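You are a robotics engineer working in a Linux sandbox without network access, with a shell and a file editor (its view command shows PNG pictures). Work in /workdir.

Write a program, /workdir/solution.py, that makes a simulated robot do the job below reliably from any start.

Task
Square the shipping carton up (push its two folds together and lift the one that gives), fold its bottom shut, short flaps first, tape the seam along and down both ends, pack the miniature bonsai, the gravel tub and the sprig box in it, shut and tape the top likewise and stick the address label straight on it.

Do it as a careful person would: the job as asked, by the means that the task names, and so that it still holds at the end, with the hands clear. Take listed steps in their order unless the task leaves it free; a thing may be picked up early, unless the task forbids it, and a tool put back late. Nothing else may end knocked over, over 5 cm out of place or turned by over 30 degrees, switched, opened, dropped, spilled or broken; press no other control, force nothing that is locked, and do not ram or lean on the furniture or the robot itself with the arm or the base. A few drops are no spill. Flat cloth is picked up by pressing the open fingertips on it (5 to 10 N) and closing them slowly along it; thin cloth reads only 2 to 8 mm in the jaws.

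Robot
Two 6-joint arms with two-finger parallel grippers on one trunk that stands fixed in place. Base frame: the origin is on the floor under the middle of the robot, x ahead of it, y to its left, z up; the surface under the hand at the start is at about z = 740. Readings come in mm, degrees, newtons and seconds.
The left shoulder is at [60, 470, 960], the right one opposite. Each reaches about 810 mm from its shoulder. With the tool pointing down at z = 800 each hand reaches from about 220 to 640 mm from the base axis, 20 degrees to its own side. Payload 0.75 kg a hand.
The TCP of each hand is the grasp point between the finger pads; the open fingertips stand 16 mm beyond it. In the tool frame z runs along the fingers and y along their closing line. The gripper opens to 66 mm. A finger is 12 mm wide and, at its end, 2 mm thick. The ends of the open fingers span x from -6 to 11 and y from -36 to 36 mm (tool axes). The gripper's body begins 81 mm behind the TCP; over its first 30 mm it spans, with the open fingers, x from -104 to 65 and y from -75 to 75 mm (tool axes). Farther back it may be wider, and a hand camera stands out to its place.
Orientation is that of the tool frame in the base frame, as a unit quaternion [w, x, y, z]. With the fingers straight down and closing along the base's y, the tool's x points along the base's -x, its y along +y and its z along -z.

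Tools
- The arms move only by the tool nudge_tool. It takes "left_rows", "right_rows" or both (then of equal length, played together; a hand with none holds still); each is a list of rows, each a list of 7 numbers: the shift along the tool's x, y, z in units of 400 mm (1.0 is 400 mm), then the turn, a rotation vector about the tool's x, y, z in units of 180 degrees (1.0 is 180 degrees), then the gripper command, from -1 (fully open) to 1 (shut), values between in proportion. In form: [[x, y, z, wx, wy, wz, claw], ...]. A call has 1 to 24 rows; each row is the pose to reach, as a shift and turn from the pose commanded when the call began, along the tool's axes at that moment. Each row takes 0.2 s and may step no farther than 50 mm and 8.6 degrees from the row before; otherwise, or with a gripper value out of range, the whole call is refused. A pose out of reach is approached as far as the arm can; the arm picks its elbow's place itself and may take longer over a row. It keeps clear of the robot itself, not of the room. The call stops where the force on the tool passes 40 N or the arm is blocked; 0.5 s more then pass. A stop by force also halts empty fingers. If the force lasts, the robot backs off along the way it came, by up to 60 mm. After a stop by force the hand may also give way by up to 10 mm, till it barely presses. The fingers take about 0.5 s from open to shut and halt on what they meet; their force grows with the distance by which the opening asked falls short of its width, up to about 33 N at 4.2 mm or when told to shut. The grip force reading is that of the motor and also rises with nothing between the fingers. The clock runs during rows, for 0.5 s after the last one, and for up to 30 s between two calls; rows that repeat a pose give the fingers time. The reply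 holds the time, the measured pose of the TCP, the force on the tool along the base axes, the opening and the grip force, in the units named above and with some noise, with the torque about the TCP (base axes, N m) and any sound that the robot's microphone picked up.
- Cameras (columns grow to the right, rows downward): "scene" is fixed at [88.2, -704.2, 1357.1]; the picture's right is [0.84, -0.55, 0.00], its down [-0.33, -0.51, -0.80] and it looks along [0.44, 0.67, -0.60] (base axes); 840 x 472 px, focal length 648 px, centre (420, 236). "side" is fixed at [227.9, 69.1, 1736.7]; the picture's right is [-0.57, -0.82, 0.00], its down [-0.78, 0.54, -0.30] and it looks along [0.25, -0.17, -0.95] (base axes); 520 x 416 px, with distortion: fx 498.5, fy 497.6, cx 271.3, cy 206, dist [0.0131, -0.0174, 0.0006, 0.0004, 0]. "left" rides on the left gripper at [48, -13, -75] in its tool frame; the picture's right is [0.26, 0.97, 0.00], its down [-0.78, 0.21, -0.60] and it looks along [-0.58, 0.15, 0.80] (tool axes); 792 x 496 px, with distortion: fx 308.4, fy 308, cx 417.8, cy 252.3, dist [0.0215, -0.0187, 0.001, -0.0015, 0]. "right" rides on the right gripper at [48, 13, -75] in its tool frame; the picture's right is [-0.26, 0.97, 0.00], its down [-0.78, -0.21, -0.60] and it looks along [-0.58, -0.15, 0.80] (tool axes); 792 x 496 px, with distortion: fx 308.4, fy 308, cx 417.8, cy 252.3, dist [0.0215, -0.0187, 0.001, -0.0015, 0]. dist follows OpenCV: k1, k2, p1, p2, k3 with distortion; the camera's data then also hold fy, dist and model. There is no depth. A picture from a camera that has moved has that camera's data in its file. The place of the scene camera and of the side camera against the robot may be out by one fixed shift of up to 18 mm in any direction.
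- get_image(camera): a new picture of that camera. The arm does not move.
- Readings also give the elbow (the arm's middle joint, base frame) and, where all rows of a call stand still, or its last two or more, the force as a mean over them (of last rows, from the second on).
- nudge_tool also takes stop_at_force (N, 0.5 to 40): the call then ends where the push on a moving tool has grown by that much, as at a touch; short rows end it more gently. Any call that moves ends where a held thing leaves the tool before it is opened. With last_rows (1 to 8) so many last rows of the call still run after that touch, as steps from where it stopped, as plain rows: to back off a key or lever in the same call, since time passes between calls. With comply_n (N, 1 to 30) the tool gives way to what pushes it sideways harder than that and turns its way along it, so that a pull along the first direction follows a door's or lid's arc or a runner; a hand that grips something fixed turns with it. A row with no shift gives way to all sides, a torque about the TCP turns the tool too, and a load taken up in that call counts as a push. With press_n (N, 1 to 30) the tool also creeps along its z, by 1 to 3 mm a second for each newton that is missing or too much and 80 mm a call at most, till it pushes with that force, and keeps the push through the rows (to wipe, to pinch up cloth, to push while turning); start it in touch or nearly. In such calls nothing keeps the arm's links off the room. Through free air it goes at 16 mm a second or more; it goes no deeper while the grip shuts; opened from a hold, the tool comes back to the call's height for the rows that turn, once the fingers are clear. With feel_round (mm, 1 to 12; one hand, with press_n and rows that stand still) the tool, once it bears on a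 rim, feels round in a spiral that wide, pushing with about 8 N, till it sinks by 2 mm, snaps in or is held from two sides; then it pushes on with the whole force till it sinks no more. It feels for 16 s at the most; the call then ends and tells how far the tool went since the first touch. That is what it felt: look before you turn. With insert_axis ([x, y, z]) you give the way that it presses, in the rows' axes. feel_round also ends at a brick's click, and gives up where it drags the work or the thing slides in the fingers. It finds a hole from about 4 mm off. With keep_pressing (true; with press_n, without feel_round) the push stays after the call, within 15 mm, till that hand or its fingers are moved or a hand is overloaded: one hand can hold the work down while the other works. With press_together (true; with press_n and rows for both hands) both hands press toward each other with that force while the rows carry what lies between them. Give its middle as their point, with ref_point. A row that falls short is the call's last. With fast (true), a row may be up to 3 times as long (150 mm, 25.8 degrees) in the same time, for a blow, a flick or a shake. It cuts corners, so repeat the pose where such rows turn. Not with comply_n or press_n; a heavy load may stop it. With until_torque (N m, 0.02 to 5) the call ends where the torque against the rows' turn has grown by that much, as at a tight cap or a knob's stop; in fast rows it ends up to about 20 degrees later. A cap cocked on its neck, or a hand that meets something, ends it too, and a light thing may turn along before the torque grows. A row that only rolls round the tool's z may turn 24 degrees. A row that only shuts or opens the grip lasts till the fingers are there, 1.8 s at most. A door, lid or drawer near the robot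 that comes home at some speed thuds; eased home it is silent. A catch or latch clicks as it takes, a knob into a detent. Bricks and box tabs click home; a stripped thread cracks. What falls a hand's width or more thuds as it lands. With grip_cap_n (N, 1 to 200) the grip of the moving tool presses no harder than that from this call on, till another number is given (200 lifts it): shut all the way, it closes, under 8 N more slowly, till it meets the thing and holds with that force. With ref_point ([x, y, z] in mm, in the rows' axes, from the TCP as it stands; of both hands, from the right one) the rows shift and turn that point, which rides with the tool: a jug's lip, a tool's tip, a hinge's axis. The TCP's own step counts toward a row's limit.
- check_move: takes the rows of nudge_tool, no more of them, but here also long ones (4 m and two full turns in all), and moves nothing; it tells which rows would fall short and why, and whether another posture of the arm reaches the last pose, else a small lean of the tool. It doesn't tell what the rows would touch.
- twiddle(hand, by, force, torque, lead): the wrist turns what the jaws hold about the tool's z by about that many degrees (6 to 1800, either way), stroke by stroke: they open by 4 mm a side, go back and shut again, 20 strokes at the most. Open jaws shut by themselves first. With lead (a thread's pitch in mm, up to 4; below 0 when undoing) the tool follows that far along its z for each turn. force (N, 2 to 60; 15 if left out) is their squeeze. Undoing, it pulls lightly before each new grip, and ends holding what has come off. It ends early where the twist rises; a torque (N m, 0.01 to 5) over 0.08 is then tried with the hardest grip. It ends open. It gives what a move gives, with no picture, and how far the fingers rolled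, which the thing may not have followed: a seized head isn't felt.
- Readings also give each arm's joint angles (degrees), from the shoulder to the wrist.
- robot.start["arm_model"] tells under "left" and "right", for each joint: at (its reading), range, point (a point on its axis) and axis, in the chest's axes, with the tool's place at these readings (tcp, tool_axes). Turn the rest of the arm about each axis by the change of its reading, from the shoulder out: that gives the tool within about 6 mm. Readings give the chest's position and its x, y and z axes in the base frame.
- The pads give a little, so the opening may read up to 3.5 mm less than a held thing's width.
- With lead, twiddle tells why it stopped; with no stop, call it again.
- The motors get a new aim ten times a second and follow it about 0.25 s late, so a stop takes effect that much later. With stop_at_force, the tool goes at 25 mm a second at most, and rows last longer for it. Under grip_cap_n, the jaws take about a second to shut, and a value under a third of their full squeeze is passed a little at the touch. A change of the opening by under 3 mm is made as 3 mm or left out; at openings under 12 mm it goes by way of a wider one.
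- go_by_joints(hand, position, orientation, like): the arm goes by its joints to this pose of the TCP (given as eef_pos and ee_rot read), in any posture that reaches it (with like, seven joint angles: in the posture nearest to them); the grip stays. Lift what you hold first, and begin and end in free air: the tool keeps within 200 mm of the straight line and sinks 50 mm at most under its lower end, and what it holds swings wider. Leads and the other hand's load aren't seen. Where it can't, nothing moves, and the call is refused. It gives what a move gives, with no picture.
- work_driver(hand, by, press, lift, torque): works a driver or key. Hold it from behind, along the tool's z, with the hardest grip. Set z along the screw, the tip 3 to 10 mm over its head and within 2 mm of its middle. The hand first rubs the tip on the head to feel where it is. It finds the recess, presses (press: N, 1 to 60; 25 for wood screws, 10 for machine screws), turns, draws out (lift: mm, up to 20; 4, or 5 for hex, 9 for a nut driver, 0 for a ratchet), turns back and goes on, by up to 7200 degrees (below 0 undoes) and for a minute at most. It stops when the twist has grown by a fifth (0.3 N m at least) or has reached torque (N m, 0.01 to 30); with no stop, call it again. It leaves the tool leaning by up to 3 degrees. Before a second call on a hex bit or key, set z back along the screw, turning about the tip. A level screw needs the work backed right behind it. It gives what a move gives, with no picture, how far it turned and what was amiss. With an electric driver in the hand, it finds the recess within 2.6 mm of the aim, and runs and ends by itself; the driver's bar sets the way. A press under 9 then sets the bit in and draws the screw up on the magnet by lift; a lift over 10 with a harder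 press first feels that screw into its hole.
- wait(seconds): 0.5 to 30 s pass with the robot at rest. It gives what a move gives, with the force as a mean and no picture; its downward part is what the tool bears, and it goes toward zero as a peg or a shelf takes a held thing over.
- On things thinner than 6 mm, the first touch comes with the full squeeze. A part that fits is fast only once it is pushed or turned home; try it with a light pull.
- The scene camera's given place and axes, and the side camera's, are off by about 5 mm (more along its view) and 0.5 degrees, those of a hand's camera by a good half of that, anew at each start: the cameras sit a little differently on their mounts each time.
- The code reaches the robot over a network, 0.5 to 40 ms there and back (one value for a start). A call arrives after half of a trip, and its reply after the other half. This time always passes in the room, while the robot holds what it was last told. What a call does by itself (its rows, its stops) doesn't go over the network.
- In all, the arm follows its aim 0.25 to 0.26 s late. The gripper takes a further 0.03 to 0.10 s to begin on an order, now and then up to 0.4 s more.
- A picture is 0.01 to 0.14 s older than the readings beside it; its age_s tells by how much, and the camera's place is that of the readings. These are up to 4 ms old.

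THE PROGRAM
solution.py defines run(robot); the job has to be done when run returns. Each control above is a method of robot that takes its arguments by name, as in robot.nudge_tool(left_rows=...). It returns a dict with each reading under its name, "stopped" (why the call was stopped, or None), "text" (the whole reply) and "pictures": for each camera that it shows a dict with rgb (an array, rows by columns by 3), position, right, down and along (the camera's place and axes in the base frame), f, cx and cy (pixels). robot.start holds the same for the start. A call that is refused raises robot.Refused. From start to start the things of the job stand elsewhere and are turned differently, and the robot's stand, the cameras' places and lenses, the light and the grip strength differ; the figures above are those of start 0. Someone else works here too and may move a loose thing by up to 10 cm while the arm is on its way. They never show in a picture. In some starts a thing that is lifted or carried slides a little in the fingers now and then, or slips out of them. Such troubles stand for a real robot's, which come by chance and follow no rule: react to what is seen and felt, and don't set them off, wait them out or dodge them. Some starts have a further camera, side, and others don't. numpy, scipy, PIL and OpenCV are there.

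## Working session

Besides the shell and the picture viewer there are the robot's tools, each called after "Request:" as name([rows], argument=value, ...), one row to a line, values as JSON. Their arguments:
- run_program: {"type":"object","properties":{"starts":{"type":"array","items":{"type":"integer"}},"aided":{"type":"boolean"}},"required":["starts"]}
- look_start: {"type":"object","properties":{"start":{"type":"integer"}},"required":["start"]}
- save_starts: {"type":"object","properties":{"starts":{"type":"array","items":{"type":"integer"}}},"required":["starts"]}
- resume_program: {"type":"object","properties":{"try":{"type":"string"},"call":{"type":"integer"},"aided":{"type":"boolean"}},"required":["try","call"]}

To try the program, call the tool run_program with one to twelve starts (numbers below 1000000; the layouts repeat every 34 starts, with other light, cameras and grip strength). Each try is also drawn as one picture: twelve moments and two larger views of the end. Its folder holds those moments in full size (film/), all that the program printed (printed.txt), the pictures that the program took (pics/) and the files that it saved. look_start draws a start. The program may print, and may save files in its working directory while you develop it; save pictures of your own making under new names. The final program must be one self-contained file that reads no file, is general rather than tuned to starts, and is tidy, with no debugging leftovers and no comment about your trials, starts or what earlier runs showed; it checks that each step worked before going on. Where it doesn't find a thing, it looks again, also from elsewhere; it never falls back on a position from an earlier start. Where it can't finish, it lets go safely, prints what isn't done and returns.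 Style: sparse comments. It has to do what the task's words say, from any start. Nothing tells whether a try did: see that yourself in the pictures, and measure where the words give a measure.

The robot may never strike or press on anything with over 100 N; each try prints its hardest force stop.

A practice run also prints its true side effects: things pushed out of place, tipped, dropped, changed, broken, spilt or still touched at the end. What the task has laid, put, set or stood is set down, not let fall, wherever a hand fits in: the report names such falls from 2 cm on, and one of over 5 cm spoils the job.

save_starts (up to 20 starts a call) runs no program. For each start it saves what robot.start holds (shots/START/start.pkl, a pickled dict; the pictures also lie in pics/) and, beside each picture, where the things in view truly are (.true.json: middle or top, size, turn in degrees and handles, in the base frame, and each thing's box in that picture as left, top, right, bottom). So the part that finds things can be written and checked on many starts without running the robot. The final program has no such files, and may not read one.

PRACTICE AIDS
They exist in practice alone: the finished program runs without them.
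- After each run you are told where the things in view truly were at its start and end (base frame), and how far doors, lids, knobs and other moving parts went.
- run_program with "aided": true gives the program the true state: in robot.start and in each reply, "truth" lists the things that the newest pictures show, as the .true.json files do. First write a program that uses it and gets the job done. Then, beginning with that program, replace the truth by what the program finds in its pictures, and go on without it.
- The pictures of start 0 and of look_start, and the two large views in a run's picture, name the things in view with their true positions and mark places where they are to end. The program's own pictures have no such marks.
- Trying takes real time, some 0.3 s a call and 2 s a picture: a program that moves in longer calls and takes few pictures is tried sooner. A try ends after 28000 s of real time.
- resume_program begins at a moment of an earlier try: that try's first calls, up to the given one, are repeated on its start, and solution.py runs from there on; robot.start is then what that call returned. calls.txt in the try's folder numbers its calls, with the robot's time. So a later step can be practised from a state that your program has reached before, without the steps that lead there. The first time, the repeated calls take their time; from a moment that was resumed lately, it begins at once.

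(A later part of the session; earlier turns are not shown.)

```bash
cd /workdir; ./out 126 'Trouble|^[a-z_]+:[0-9]|Not done|right gun' 170 | awk '!s[$0]++ || /^#/' | cut -c1-170; ./out 126_start213 '.' 190 | sed -n '3,60p'
```

```text
# runs/126_start195
Trouble in the step "open the carton": stopped in row 3 (left hand): the force on the tool passed its limit at 40 N (the readings are from after the stop); the commanded 
open_tube:1125 push_folds:1107 move_both:226 play:207 check:217
# runs/126_start201
Trouble in the step "stand it up": a flap was missed
stand_up:1131 pinch:953
Trouble in the step "tape the bottom": the carton has slid out of reach
tape:1490
Trouble in the step "spread the top flaps": the long flaps do not stay out
splay:1400
# runs/126_start204
Trouble in the step "make room for the carton": the sprig box was missed
make_room:879 take:813
Trouble in the step "tape the bottom": stopped in row 1 (left hand): the held thing left the tool; the commanded pose is now the measured one
tape:1489 hold_shut:1028 play:207 check:217
# runs/126_start205
Trouble in the step "turn the carton over": stopped in row 7 (left hand): the held thing left the tool; the commanded pose is now the measured one
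turn_over:1355 carry_caged:1347 play:207 check:217
# runs/126_start206
Trouble in the step "tape the bottom": stopped in row 6 (right hand): the held thing left the tool; the commanded pose is now the measured one
tape:1491 lay_tape:1306 move:224 play:207 check:217
435 right gun gun on its roll 635,-508,140 583,-569,140
452 right gun overturned gun 592,-547,145 468,-506,9.9
489 right gun overturned gun 468,-493,7.3 468,-506,9.9
515 right gun overturned gun 467,-483,3.6 468,-506,9.9
535 right gun overturned gun 462,-494,8.3 468,-506,9.9
550 right gun overturned gun 467,-504,9.7 467,-504,9.7
Trouble in the step "tape the bottom": the right hand cannot reach [ 480. -485. 1020.]
recover:1521 right_gun:1245 play:190 commands:166
586 right gun overturned gun 456,-486,5.8 468,-506,9.9
605 right gun overturned gun 460,-494,8.6 468,-506,9.9
621 right gun overturned gun 464,-503,10.2 468,-506,9.9
636 right gun overturned gun 466,-504,9.7 466,-504,9.7
Trouble in the step "tape the bottom": the right hand cannot reach [ 479. -484. 1020.]
673 right gun overturned gun 455,-481,5.9 468,-506,9.9
701 right gun overturned gun 467,-504,11 467,-504,11
# runs/126_start207
# runs/126_start208
Trouble in the step "make room for the carton": the gravel tub was missed
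# runs/126_start209
Trouble in the step "tape the bottom": stopped in row 2 (left hand): the held thing left the tool; the commanded pose is now the measured one
Trouble in the step "put the tape gun back": stopped in row 15 (right hand): the held thing left the tool; the commanded pose is now the measured one
put_gun:1194 travel:294 play:207 check:217
660 right gun overturned gun 437,-540,63 437,-540,63
Trouble in the step "pack the sprig box": stopped in row 6 (left hand): the held thing left the tool; the commanded pose is now the measured one
pack:1415 move:224 play:207 check:217
# runs/126_start210
Trouble in the step "find the things": the views of the flat carton do not agree
survey:703
Trouble in the step "open the carton": the carton does not look as it should
open_tube:1122 bring_flat:1079 shove:921 track:657
Trouble in the step "open the carton": a pose was out of reach
open_tube:1122 bring_flat:1079 shove:918 approach:766 go:761 travel:294 play:207 check:217
Trouble in the step "open the carton": there is no room to open the carton
open_tube:1122 bring_flat:1080
Not done: open the carton, stand it up, square it, fold the bottom flaps, tape the bottom, put the tape gun back, turn the carton over, spread the top flaps, pack the spr
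# runs/126_start211
Trouble in the step "pack the gravel tub": the gravel tub has slipped out
# runs/126_start212
Trouble in the step "put the tape gun back": stopped in row 14 (right hand): the held thing left the tool; the commanded pose is now the measured one
628 right gun gun on its roll 720,-410,132 661,-464,132
646 right gun overturned gun 665,-449,137 510,-568,9.7
682 right gun overturned gun 515,-539,9.7 515,-539,9.7
Trouble in the step "pack the sprig box": stopped in row 1 (left hand): the force on the tool passed its limit at 51 N (the readings are from after the stop); the command
pack:1414 take:811 settle:238 play:207 check:217
# runs/126_start213
Trouble in the step "make room for the carton": stopped in row 10 (left hand): the held thing left the tool; the commanded pose is now the measured one
make_room:880 play:207 check:217
Trouble in the step "make room for the carton": stopped in row 5 (left hand): the force on the tool passed its limit at 56 N (the readings are from after the stop); the c
recover:1522 stand_item:835 take:811 move:224 play:207 check:217
Trouble in the step "make room for the carton": stopped in row 4 (left hand): the force on the tool passed its limit at 56 N (the readings are from after the stop); the c
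Trouble in the step "make room for the carton": stopped in row 5 (left hand): the force on the tool passed its limit at 51 N (the readings are from after the stop); the c
Trouble in the step "make room for the carton": stopped in row 5 (left hand): the force on the tool passed its limit at 55 N (the readings are from after the stop); the c
Not done: make room for the carton, open the carton, stand it up, square it, fold the bottom flaps, tape the bottom, put the tape gun back, turn the carton over, spread t
50 share 78 <361,-146,-88.5 s2.0L 0,0,0,0> |T 361,-143 y-88 t0 
58 leaflet=743,-121,-92 tape gun=506,-504,7.1 label=508,198,-101 sprig box=340,123,22 gravel tub=339,248,0 bonsai=445,56,0 1,250
== 1 make room for the carton #58
61 take sprig box 343,120,21 |T 339,126,757 y-158 t0 0,0,24,0
66 opening 49
72 parked sprig box 430,320,51 105
75 take gravel tub 340,248,0 |T 336,252,771 y-30 t0 320,0,45,0
79 opening 49
85 parked gravel tub 300,310,4.8 20
88 take bonsai 447,53,0 |T 442,59,783 y154 t0 320,0,28,0
91 opening 51
Trouble in the step "make room for the carton": stopped in row 10 (left hand): the held thing left the tool; the commanded pose is now the measured one
make_room:880 play:207 check:217
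115 review <359,-145,-88.0 s2.5L 0,0,0,0> 96 |T 361,-143 y-88 t0 lw2
120 not found bonsai 642,445,0 0 642,445,0 0 0.7,0.7,2.9 |T 544,348,766 y168 t90
120 found bonsai on its side 547,345,-100 82 550,345,-104 42 1.6,1.4,2.6 |T 544,348,766 y168 t90
124 take bonsai on its side 549,349,-103 |T 544,348,766 y168 t90 180,-50,26,15
Trouble in the step "make room for the carton": stopped in row 5 (left hand): the force on the tool passed its limit at 56 N (the readings are from after the stop); the commanded pose is now
recover:1522 stand_item:835 take:811 move:224 play:207 check:217
148 review <358,-145,-88.0 s2.6L 0,0,0,0> 88 |T 361,-143 y-88 t0 lw2
153 not found bonsai 594,479,0 20 594,479,0 0 0.7,0.7,2.9 |T 544,348,766 y168 t90
153 found bonsai on its side 549,344,-100 85 548,346,-102 49 0.7,0.5,0.7 |T 544,348,766 y168 t90
157 take bonsai on its side 549,349,-102 |T 544,348,766 y168 t90 180,-50,26,15
Trouble in the step "make room for the carton": stopped in row 4 (left hand): the force on the tool passed its limit at 56 N (the readings are from after the stop); the commanded pose is now
recover:1522 stand_item:835 take:811 move:224 play:207 check:217
181 review <359,-146,-88.1 s2.5L 0,0,0,0> 93 |T 361,-143 y-88 t0 lw2
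186 not found bonsai 594,479,0 21 594,479,0 0 1.1,1,3 |T 544,348,766 y168 t90
186 found bonsai on its side 549,344,-100 83 549,345,-102 51 0.7,0.5,0.7 |T 544,348,766 y168 t90
190 take bonsai on its side 548,349,-103 |T 544,348,766 y168 t90 180,-50,26,15
Trouble in the step "make room for the carton": stopped in row 5 (left hand): the force on the tool passed its limit at 51 N (the readings are from after the stop); the commanded pose is now
recover:1522 stand_item:835 take:811 move:224 play:207 check:217
214 review <358,-145,-88.1 s2.8L 0,0,0,0> 88 |T 361,-143 y-88 t0 lw2
219 not found bonsai 608,474,0 21 608,474,0 0 0.7,0.7,2.9 |T 544,348,766 y168 t90
219 found bonsai on its side 548,344,-100 86 549,345,-102 56 0.6,0.5,0.6 |T 544,348,766 y168 t90
223 take bonsai on its side 548,349,-103 |T 544,348,766 y168 t90 180,-50,26,15
Trouble in the step "make room for the carton": stopped in row 5 (left hand): the force on the tool passed its limit at 55 N (the readings are from after the stop); the commanded pose is now
recover:1522 stand_item:835 take:811 move:224 play:207 check:217
247 review <359,-146,-88.2 s2.5L 0,0,0,0> 89 |T 361,-143 y-88 t0 lw2
252 not found bonsai 593,479,0 21 593,479,0 0 0.7,0.7,2.9 |T 544,348,766 y168 t90
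252 found bonsai on its side 548,344,-100 85 548,346,-101 51 0.6,0.5,0.7 |T 544,348,766 y168 t90
256 take bonsai on its side 549,350,-101 |T 544,348,766 y168 t90 180,-50,26,15
Trouble in the step "make room for the carton": stopped in row 5 (left hand): the force on the tool passed its limit at 51 N (the readings are from after the stop); the commanded pose is now
recover:1522 stand_item:835 take:811 move:224 play:207 check:217
Not done: make room for the carton, open the carton, stand it up, square it, fold the bottom flaps, tape the bottom, put the tape gun back, turn the carton over, spread the top flaps, pack t
end 267 435.7
```

```bash
cd /workdir && ./out 126_start210 '.' 190 | sed -n '3,75p'
```

```text
56 share 64 <350,-152,-102.1 s2.0L 0,0,0,0> |T 355,-157 y-102 t0 lw2
Trouble in the step "find the things": the views of the flat carton do not agree
survey:703
116 share 69 <347,-158,-102.3 s2.0L 0,0,0,0> |T 355,-157 y-102 t0 lw2
124 not found tape gun 455,-505,18 12.9 456,-510,19.6 48 0.6,0.9,0.3 |T 468,-507,769 y19 t0
129 not found tape gun 355,260,-54 12 344,266,-55 6.8 3.5,4.5,7.1 |T 468,-507,769 y19 t0
132 not found tape gun 355,260,-54 12.1 344,267,-55 7.6 3.5,4.3,7.1 |T -
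135 leaflet=708,-127,-87 tape gun=456,-508,19.7 label=331,509,-91 sprig box=392,26,-70 gravel tub=403,135,0 bonsai=371,238,0 10,212
== 1 make room for the carton #135
138 take sprig box 394,26,-71 |T 400,27,757 y110 t0 0,0,24,0
142 opening 49
147 parked sprig box 470,310,-38 105
150 take bonsai 372,238,0 |T 377,239,783 y-178 t0 320,0,28,0
154 opening 52
160 parked bonsai 340,310,6.9 20
163 take gravel tub 404,133,0 |T 410,136,771 y-123 t0 320,0,45,0
166 opening 49
172 parked gravel tub 550,380,34 105
== 2 open the carton #172
172 station <385,15,-85.0 s48.0 0,0,0,0> 99 94,10,10,10,10,10,10,10,10
172 station <435,-125,-105.0 s2.0L 0,0,0,0> 5.4 2,6.2,2.1,10,10
176 track 3 <347,-159,-102.0 s1.7L 0,0,0,0> 94 1.3 |T 355,-157 y-102 t0 
176 shove right 180,54,-1.3 False,95,0 <361,-107,-103.3 s1.7L 0,0,0,0>
182 track 3 <366,-98,-105.0 s1.8L 0,0,0,0> 94 1.5 |T 375,-98 y-105 t0 
184 track 4 <366,-98,-105.0 s1.9L 0,0,0,0> 67 1.5 |T 375,-98 y-105 t0 lw2
186 track 5 <367,-116,-101.6 s-4.4L 0,0,0,0> 43 1.6 |T 375,-98 y-105 t0 lw2
188 track 6 <368,-115,-102.9 s-2.7L 0,0,0,0> 30 1.4 |T 375,-98 y-105 t0 lw2
190 track 7 <359,-120,-108.3 s5.5L 0,0,0,0> 26 1.2 |T 375,-98 y-105 t0 lw2
Trouble in the step "open the carton": the carton does not look as it should
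open_tube:1122 bring_flat:1079 shove:921 track:657
213 review <366,-99,-105.3 s2.0L 0,0,0,0> 72 |T 375,-98 y-105 t0 lw2
213 station <385,15,-85.0 s48.0 0,0,0,0> 99 94,10,10,10,10,10,10,10,10
213 station <435,-125,-105.0 s2.0L 0,0,0,0> 5.4 2,2.1,10,10,6.2
Trouble in the step "open the carton": a pose was out of reach
open_tube:1122 bring_flat:1079 shove:918 approach:766 go:761 travel:294 play:207 check:217
236 review <366,-99,-105.3 s1.9L 0,0,0,0> 73 |T 375,-98 y-105 t0 lw2
236 station <385,15,-85.0 s48.0 0,0,0,0> 99 94,10,10,10,10,10,10,10,10
236 station <435,-35,-100.0 s1.9L 0,0,0,0> 8.7 3.6,0.2,7.8,10,10
240 track 3 <366,-98,-105.1 s2.0L 0,0,0,0> 90 1.1 |T 375,-98 y-105 t0 lw2
240 shove right 180,78,0 False,95,0 <386,-24,-105.1 s2.0L 0,0,0,0>
246 track 3 <389,-14,-104.7 s2.1L 0,0,0,0> 92 1 |T 398,-14 y-104 t0 lw2
246 station <435,-20,-100.0 s2.1L 0,0,0,0> 7.9 4.7,8.1,0.2,10,10
251 track 3 <389,-14,-104.7 s2.0L 0,0,0,0> 90 0.9 |T 398,-14 y-104 t0 lw2
251 shove right 90,52,4.7 False,110,0 <435,-23,-99.9 s2.0L 0,0,0,0>
260 track 3 <404,-14,-101.6 s2.0L 0,0,0,0> 77 1 |T 412,-14 y-102 t0 lw2
260 station <435,-20,-100.0 s2.0L 0,0,0,0> 7.9 4.7,8.1,0.2,10,10
264 track 3 <404,-14,-101.5 s2.0L 0,0,0,0> 92 0.9 |T 412,-14 y-102 t0 lw2
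264 shove right 90,34,1.6 False,110,0 <435,-20,-100.0 s2.0L 0,0,0,0>
270 track 3 <404,-14,-101.5 s2.1L 0,0,0,0> 75 1 |T 412,-14 y-102 t0 lw2
270 station <435,-20,-100.0 s2.1L 0,0,0,0> 7.9 4.7,8.1,0.2,10,10
274 track 3 <404,-14,-101.5 s2.0L 0,0,0,0> 90 0.9 |T 412,-14 y-102 t0 lw2
274 shove right 90,34,1.5 False,110,0 <435,-20,-100.0 s2.0L 0,0,0,0>
281 track 3 <403,-14,-101.7 s2.0L 0,0,0,0> 75 1 |T 412,-14 y-102 t0 lw2
281 station <435,-20,-100.0 s2.0L 0,0,0,0> 7.9 0.2,8.1,4.7,10,10
285 track 3 <404,-14,-101.5 s1.9L 0,0,0,0> 91 0.9 |T 412,-14 y-102 t0 lw2
285 shove right 90,34,1.7 False,110,0 <435,-20,-99.8 s1.9L 0,0,0,0>
292 track 3 <403,-14,-101.6 s2.0L 0,0,0,0> 75 1 |T 412,-14 y-102 t0 lw2
292 station <435,-20,-100.0 s2.0L 0,0,0,0> 7.9 0.2,8.1,4.7,10,10
297 track 3 <404,-14,-101.5 s1.9L 0,0,0,0> 91 0.9 |T 412,-14 y-102 t0 lw2
297 shove right 90,34,1.6 False,110,0 <435,-20,-99.9 s1.9L 0,0,0,0>
306 track 3 <404,-14,-101.5 s2.1L 0,0,0,0> 75 1 |T 412,-14 y-102 t0 lw2
Trouble in the step "open the carton": there is no room to open the carton
open_tube:1122 bring_flat:1080
327 review <404,-16,-101.9 s2.0L 0,0,0,0> 64 |T 412,-14 y-102 t0 
327 station <385,15,-85.0 s48.0 0,0,0,0> 99 94,10,10,10,10,10,10,10,10
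327 station <435,-20,-100.0 s2.0L 0,0,0,0> 7.9 0.2,8.1,4.7,10,10
332 track 3 <404,-14,-101.5 s1.9L 0,0,0,0> 90 0.9 |T 412,-14 y-102 t0 lw2
332 shove right 90,33,1.9 False,110,0 <434,-20,-99.5 s1.9L 0,0,0,0>
340 track 3 <404,-14,-101.5 s2.1L 0,0,0,0> 73 1 |T 412,-14 y-102 t0 lw2
340 station <435,-20,-100.0 s2.1L 0,0,0,0> 7.9 4.7,8.1,0.2,10,10
344 track 3 <404,-14,-101.5 s1.9L 0,0,0,0> 89 0.9 |T 412,-14 y-102 t0 lw2
344 shove right 90,34,1.5 False,110,0 <435,-20,-100.0 s1.9L 0,0,0,0>
351 track 3 <404,-14,-101.6 s2.1L 0,0,0,0> 75 1 |T 412,-14 y-102 t0 lw2
```

```bash
cd /workdir; ls; wc -c src/*; cat bd bf out
```

```text
__pycache__
bak
bd
bf
bx
dev
dr
last
mk
mo
out
pics
runs
shots
solution.py
src
start0
tmp
  6859 src/a_kin.py
 12730 src/b_rig.py
 18091 src/c_see.py
 14760 src/d_find.py
  5161 src/e_plan.py
 11456 src/f_clear.py
  8325 src/g_flaps.py
  9037 src/h_square.py
 13922 src/i_tape.py
  3064 src/j_turn.py
  5590 src/k_pack.py
  4343 src/l_label.py
  4238 src/y_run.py
117576 total
#!/usr/bin/env python3
# bd [last step] [run first-step]   builds the dev solution
import sys,glob,pickle,base64,os
os.chdir('/workdir'); a=sys.argv[1:]; last=int(a[0]) if a else 99; st=''; off=first=0
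if len(a)>1:
    d=sorted(glob.glob(f'runs/{a[1]}*'))[0]; first=int(a[2]); off,raw=pickle.load(open(d+'/state.pkl','rb'))[first]; st=base64.b64encode(raw).decode(); print('resume',os.path.basename(d),'call',off)
src=''.join(open(x).read() for x in sorted(glob.glob('src/[a-y]_*.py')))+f'\nSTATE={st!r}; OFFSET={off}; FIRST={first}; LAST={last}\n'+open('dev/hook.py').read()
compile(src,'solution.py','exec'); open('solution.py','w').write(src)
#!/usr/bin/env python3
# bf [out]   builds the final solution: no debug hooks, one statement a line, wrapped at 120 columns
import ast,glob,io,os,re,sys,textwrap,tokenize,keyword
os.chdir('/workdir'); W=120
raw=''.join(open(x).read() for x in sorted(glob.glob('src/[a-y]_*.py')))
raw=re.sub(r'^#: (.*)$',lambda m:f'SECTION({m[1]!r})',raw,flags=re.M)
def is_dbg(n): return isinstance(n,ast.Call) and isinstance(n.func,ast.Name) and n.func.id.startswith('DBG')
class Strip(ast.NodeTransformer):
    def visit_Expr(s,n): return None if is_dbg(n.value) else n
    def visit_If(s,n):
        if is_dbg(n.test): return None
        s.generic_visit(n); return n if n.body else None
tree=Strip().visit(ast.parse(raw))
def tokens(s):
    out=[]; depth=0; start=None
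    for t in tokenize.generate_tokens(io.StringIO('('+s+')').readline):
        a,b=t.start[1]-1,t.end[1]-1
        if t.type==tokenize.FSTRING_START: depth+=1; start=a if depth==1 else start
        elif t.type==tokenize.FSTRING_END:
            depth-=1
            if not depth: out.append((s[start:b],start,b))
        elif not depth and t.string.strip(): out.append((t.string,a,b))
    return out[1:-1]
def pairs(T):
    st=[]; out=[]
    for i,t in enumerate(T):
        if t[0] in('(','[','{'): st.append(i)
        elif t[0] in(')',']','}'): j=st.pop(); out.append((j,i,len(st)))
    return out
def dump(s):
    for pre,post in(('',''),('',' pass'),('if 0: pass\n',' pass'),('try: pass\n',' pass')):
        try: return ast.dump(ast.parse(pre+s+post))
        except SyntaxError: pass
def unparen(s):
    want=dump(s)
    if want is None: return s
    again=True
    while again:
        again=False; T=tokens(s)
        for i,j,d in pairs(T):
            if T[i][0]!='(': continue
            inner=T[i+1:j]; top=[t[0] for t in level0(inner)]
            if ',' in top and(d or T[0][0] not in('return',) and not is_multi_assign(s) or inner[-1][0]==','): continue
            if 'and' in top and 'or' in(T[i-1][0],*(t[0] for t in T[j+1:j+2])): continue
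            t=s[:T[i][1]]+s[T[i][2]:T[j][1]]+s[T[j][2]:]
            if dump(t)==want: s=t; again=True; break
    return s
def is_multi_assign(s):
    try: n=ast.parse(s).body[0]
    except SyntaxError: return False
    return isinstance(n,ast.Assign) and isinstance(n.targets[0],ast.Tuple)
def level0(T):
    d=0
    for i,t in enumerate(T):
        if t[0] in(')',']','}'): d-=1
        elif t[0] in('(','[','{'): d+=1
        elif not d: yield(*t,i)
def cuts(s):
    """Best places to cut a bracket's body: (positions, kind)."""
    T=tokens(s); found={}; lam=tgt=False; comp=False
    for w,a,b,i in level0(T):
        binary=i and(T[i-1][0] in(')',']','}') or re.match(r'[\w\'"]',T[i-1][0]) and not keyword.iskeyword(T[i-1][0]) or T[i-1][0] in('None','True','False'))
        if w=='lambda': lam=True
        elif w==':' and lam: lam=False
        elif w=='for': tgt=comp=True; found.setdefault(9,[]).append(a)
        elif w=='in' and tgt: tgt=False
        elif w=='if' and comp: found.setdefault(9,[]).append(a)
        elif w==',' and not lam and not tgt and b<len(s): found.setdefault(8,[]).append(b)
        elif w in('if','else'): found.setdefault(7,[]).append(a)
        elif w=='or': found.setdefault(6,[]).append(a)
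        elif w=='and': found.setdefault(5,[]).append(a)
        elif w in('<','>','<=','>=','==','!='): found.setdefault(4,[]).append(a)
        elif w in('&','|'): found.setdefault(3,[]).append(a)
        elif w in('+','-') and binary: found.setdefault(2,[]).append(a)
        elif w in('*','/','@') and binary: found.setdefault(1,[]).append(a)
    found={k:[a for a in v if a] for k,v in found.items() if any(v)}
    return (found[max(found)],max(found)) if found else([],0)
def body(s,ind):
    if ind+len(s)<=W: return [' '*ind+s]
    at,kind=cuts(s); options=[]
    if at:
        pieces=[s[a:b].strip() for a,b in zip([0]+at,at+[len(s)])]
        if kind==8 and max(map(len,pieces))<32 or kind<=2:
            packed=[pieces[0]]
            for p in pieces[1:]:
                if ind+len(packed[-1])+1+len(p)<=W: packed[-1]+=' '+p
                else: packed.append(p)
            pieces=packed
        options.append([l for p in pieces for l in(bracket(p,ind) if len(pieces)==1 else body(p,ind))])
        if kind>=5 or len(options[0])==len(pieces): return options[0]
    options.append(bracket(s,ind))
    return min(options,key=badness)
def badness(lines): return len(lines)+50*sum(len(l)>W for l in lines)
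def bracket(s,ind):
    T=tokens(s); options=[]
    for i,j,d in pairs(T):
        if d or j==i+1: continue
        head,inner,tail=s[:T[i][2]],s[T[i][2]:T[j][1]],s[T[j][1]:]
        if len(inner)<20: continue
        lines=[' '*ind+head,*body(inner,ind+4),*([' '*ind+tail] if ind+len(tail)<=W else bracket(tail[1:],ind)[:0] or [' '*ind+tail])]
        options.append((badness(lines)-len(inner)/1000,lines))
    return min(options)[1] if options else [' '*ind+s]
def statement(s,ind):
    s=unparen(s)
    if ind+len(s)<=W: return [' '*ind+s]
    T=tokens(s); top=list(level0(T)); options=[bracket(s,ind)]; end=len(s)-s.endswith(':'); start=None
    if T[0][0] in('return','if','elif','while'): start=T[0][2]
    elif T[0][0]=='for': start=next(t[2] for t in top if t[0]=='in')
    elif T[0][0] not in('def','class','with'): start=max((t[2] for t in top if t[0] in('=','+=','-=','*=','&=')),default=None)
    if start and cuts(s[start:end].strip())[0]:
        lines=[' '*ind+s[:start]+' (',*body(s[start:end].strip(),ind+4),' '*ind+')'+s[end:]]
        options.insert(0 if cuts(s[start:end].strip())[1]>=4 else 1,lines)
    return min(options,key=badness)
def is_doc(n): return isinstance(n,ast.Expr) and isinstance(n.value,ast.Constant) and isinstance(n.value.value,str)
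def is_section(n): return isinstance(n,ast.Expr) and isinstance(n.value,ast.Call) and getattr(n.value.func,'id','')=='SECTION'
DEFS=(ast.FunctionDef,ast.ClassDef); U=ast.unparse
def block(nodes,ind):
    out=[]; prev=None
    for n in nodes:
        imp=lambda x:isinstance(x,(ast.Import,ast.ImportFrom))
        if prev is None: gap=0
        elif is_section(prev): gap=2 if isinstance(n,DEFS) else 1
        elif isinstance(n,DEFS) or isinstance(prev,DEFS) or is_section(n): gap=1 if ind else 2
        elif not ind and(is_doc(prev) or imp(prev) and n.lineno>prev.end_lineno+1): gap=1
        else: gap=int(is_doc(prev) and isinstance(n,ast.Assign) and ind==4 and n.col_offset==4 and n.targets[0].__class__ is ast.Tuple and U(n.targets[0]).isupper())
        out+=['']*gap+node(n,ind); prev=n
    return out
def node(n,ind):
    pad=' '*ind; sub=lambda b:block(b,ind+4)
    if is_section(n): return ['# '+n.value.args[0].value]
    if is_doc(n):
        text=n.value.value
        if ind+len(text)+6<=W: return [f'{pad}"""{text}"""']
        return textwrap.wrap('"""'+text,W,initial_indent=pad,subsequent_indent=pad)+[pad+'"""']
    if isinstance(n,ast.FunctionDef): return [pad+'@'+U(d) for d in n.decorator_list]+statement(f'def {n.name}({U(n.args)}):',ind)+sub(n.body)
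    if isinstance(n,ast.ClassDef): return [pad+f'class {n.name}'+(f'({", ".join(map(U,n.bases))})' if n.bases else '')+':']+sub(n.body)
    if isinstance(n,ast.If):
        out=statement(f'if {U(n.test)}:',ind)+sub(n.body)
        while len(n.orelse)==1 and isinstance(n.orelse[0],ast.If) and n.orelse[0].col_offset==n.col_offset: n=n.orelse[0]; out+=statement(f'elif {U(n.test)}:',ind)+sub(n.body)
        return out+([pad+'else:']+sub(n.orelse) if n.orelse else [])
    if isinstance(n,(ast.For,ast.While,ast.With)):
        import copy; m=copy.copy(n); m.body=[ast.Pass()]; m.orelse=[]
        return statement(U(m).split('\n')[0],ind)+sub(n.body)+([pad+'else:']+sub(n.orelse) if getattr(n,'orelse',0) else [])
    if isinstance(n,ast.Try):
        out=[pad+'try:']+sub(n.body)
        for h in n.handlers: out+=[pad+'except '+U(h.type)+(f' as {h.name}' if h.name else '')+':']+sub(h.body)
        return out+([pad+'else:']+sub(n.orelse) if n.orelse else [])+([pad+'finally:']+sub(n.finalbody) if n.finalbody else [])
    return statement(U(n),ind)
text='\n'.join(block(tree.body,0))+'\n'
tree.body=[n for n in tree.body if not is_section(n)]; new=ast.parse(text)
def flat(t):
    for n in ast.walk(t):
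        if is_doc(n): n.value.value=' '.join(n.value.value.split())
    return ast.dump(t)
assert flat(new)==flat(tree),'formatting changed the program'
assert not re.search(r'DBG|TRUE\(|MISS\(|INSIDE|truth|\bopen\(',text)
loads=[n.id for n in ast.walk(new) if isinstance(n,ast.Name) and isinstance(n.ctx,ast.Load)]+[n.attr for n in ast.walk(new) if isinstance(n,ast.Attribute) and isinstance(n.ctx,ast.Load)]
for n in ast.walk(new):
    if isinstance(n,DEFS) and n.name not in loads and not n.name.startswith('__') and n.name!='run': print('unused',n.name)
    if isinstance(n,ast.alias) and(n.asname or n.name) not in loads: print('unused import',n.name)
    if isinstance(n,ast.Attribute) and isinstance(n.ctx,ast.Store) and n.attr not in loads: print('unused attribute',n.attr)
    if isinstance(n,(ast.FunctionDef,ast.Module)):
        used={m.id for m in ast.walk(n) if isinstance(m,ast.Name) and isinstance(m.ctx,ast.Load)}
        for name in {m.id for m in ast.walk(n) if isinstance(m,ast.Name) and isinstance(m.ctx,ast.Store)}-used-{'_'}: print('unused in',getattr(n,'name','module'),name)
        for a in n.args.args if hasattr(n,'args') else():
            if a.arg not in used|{'_','self'}: print('unused argument',n.name,a.arg)
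for k,l in enumerate(text.split('\n')):
    if len(l)>W: print('long',k+1,len(l),l.strip()[:60])
open(sys.argv[1] if sys.argv[1:] else 'solution.py','w').write(text); print(text.count('\n'),'lines',len(text),'bytes')
#!/bin/bash
# out [run prefix] [grep pattern]
n=${1:-$(ls runs | tail -1 | cut -c1-3)}; for d in runs/$n*; do echo "# $d"; grep -v '^ *$' $d/out.txt | grep -E "${2:-.}" | cut -c1-${3:-200}; done
```

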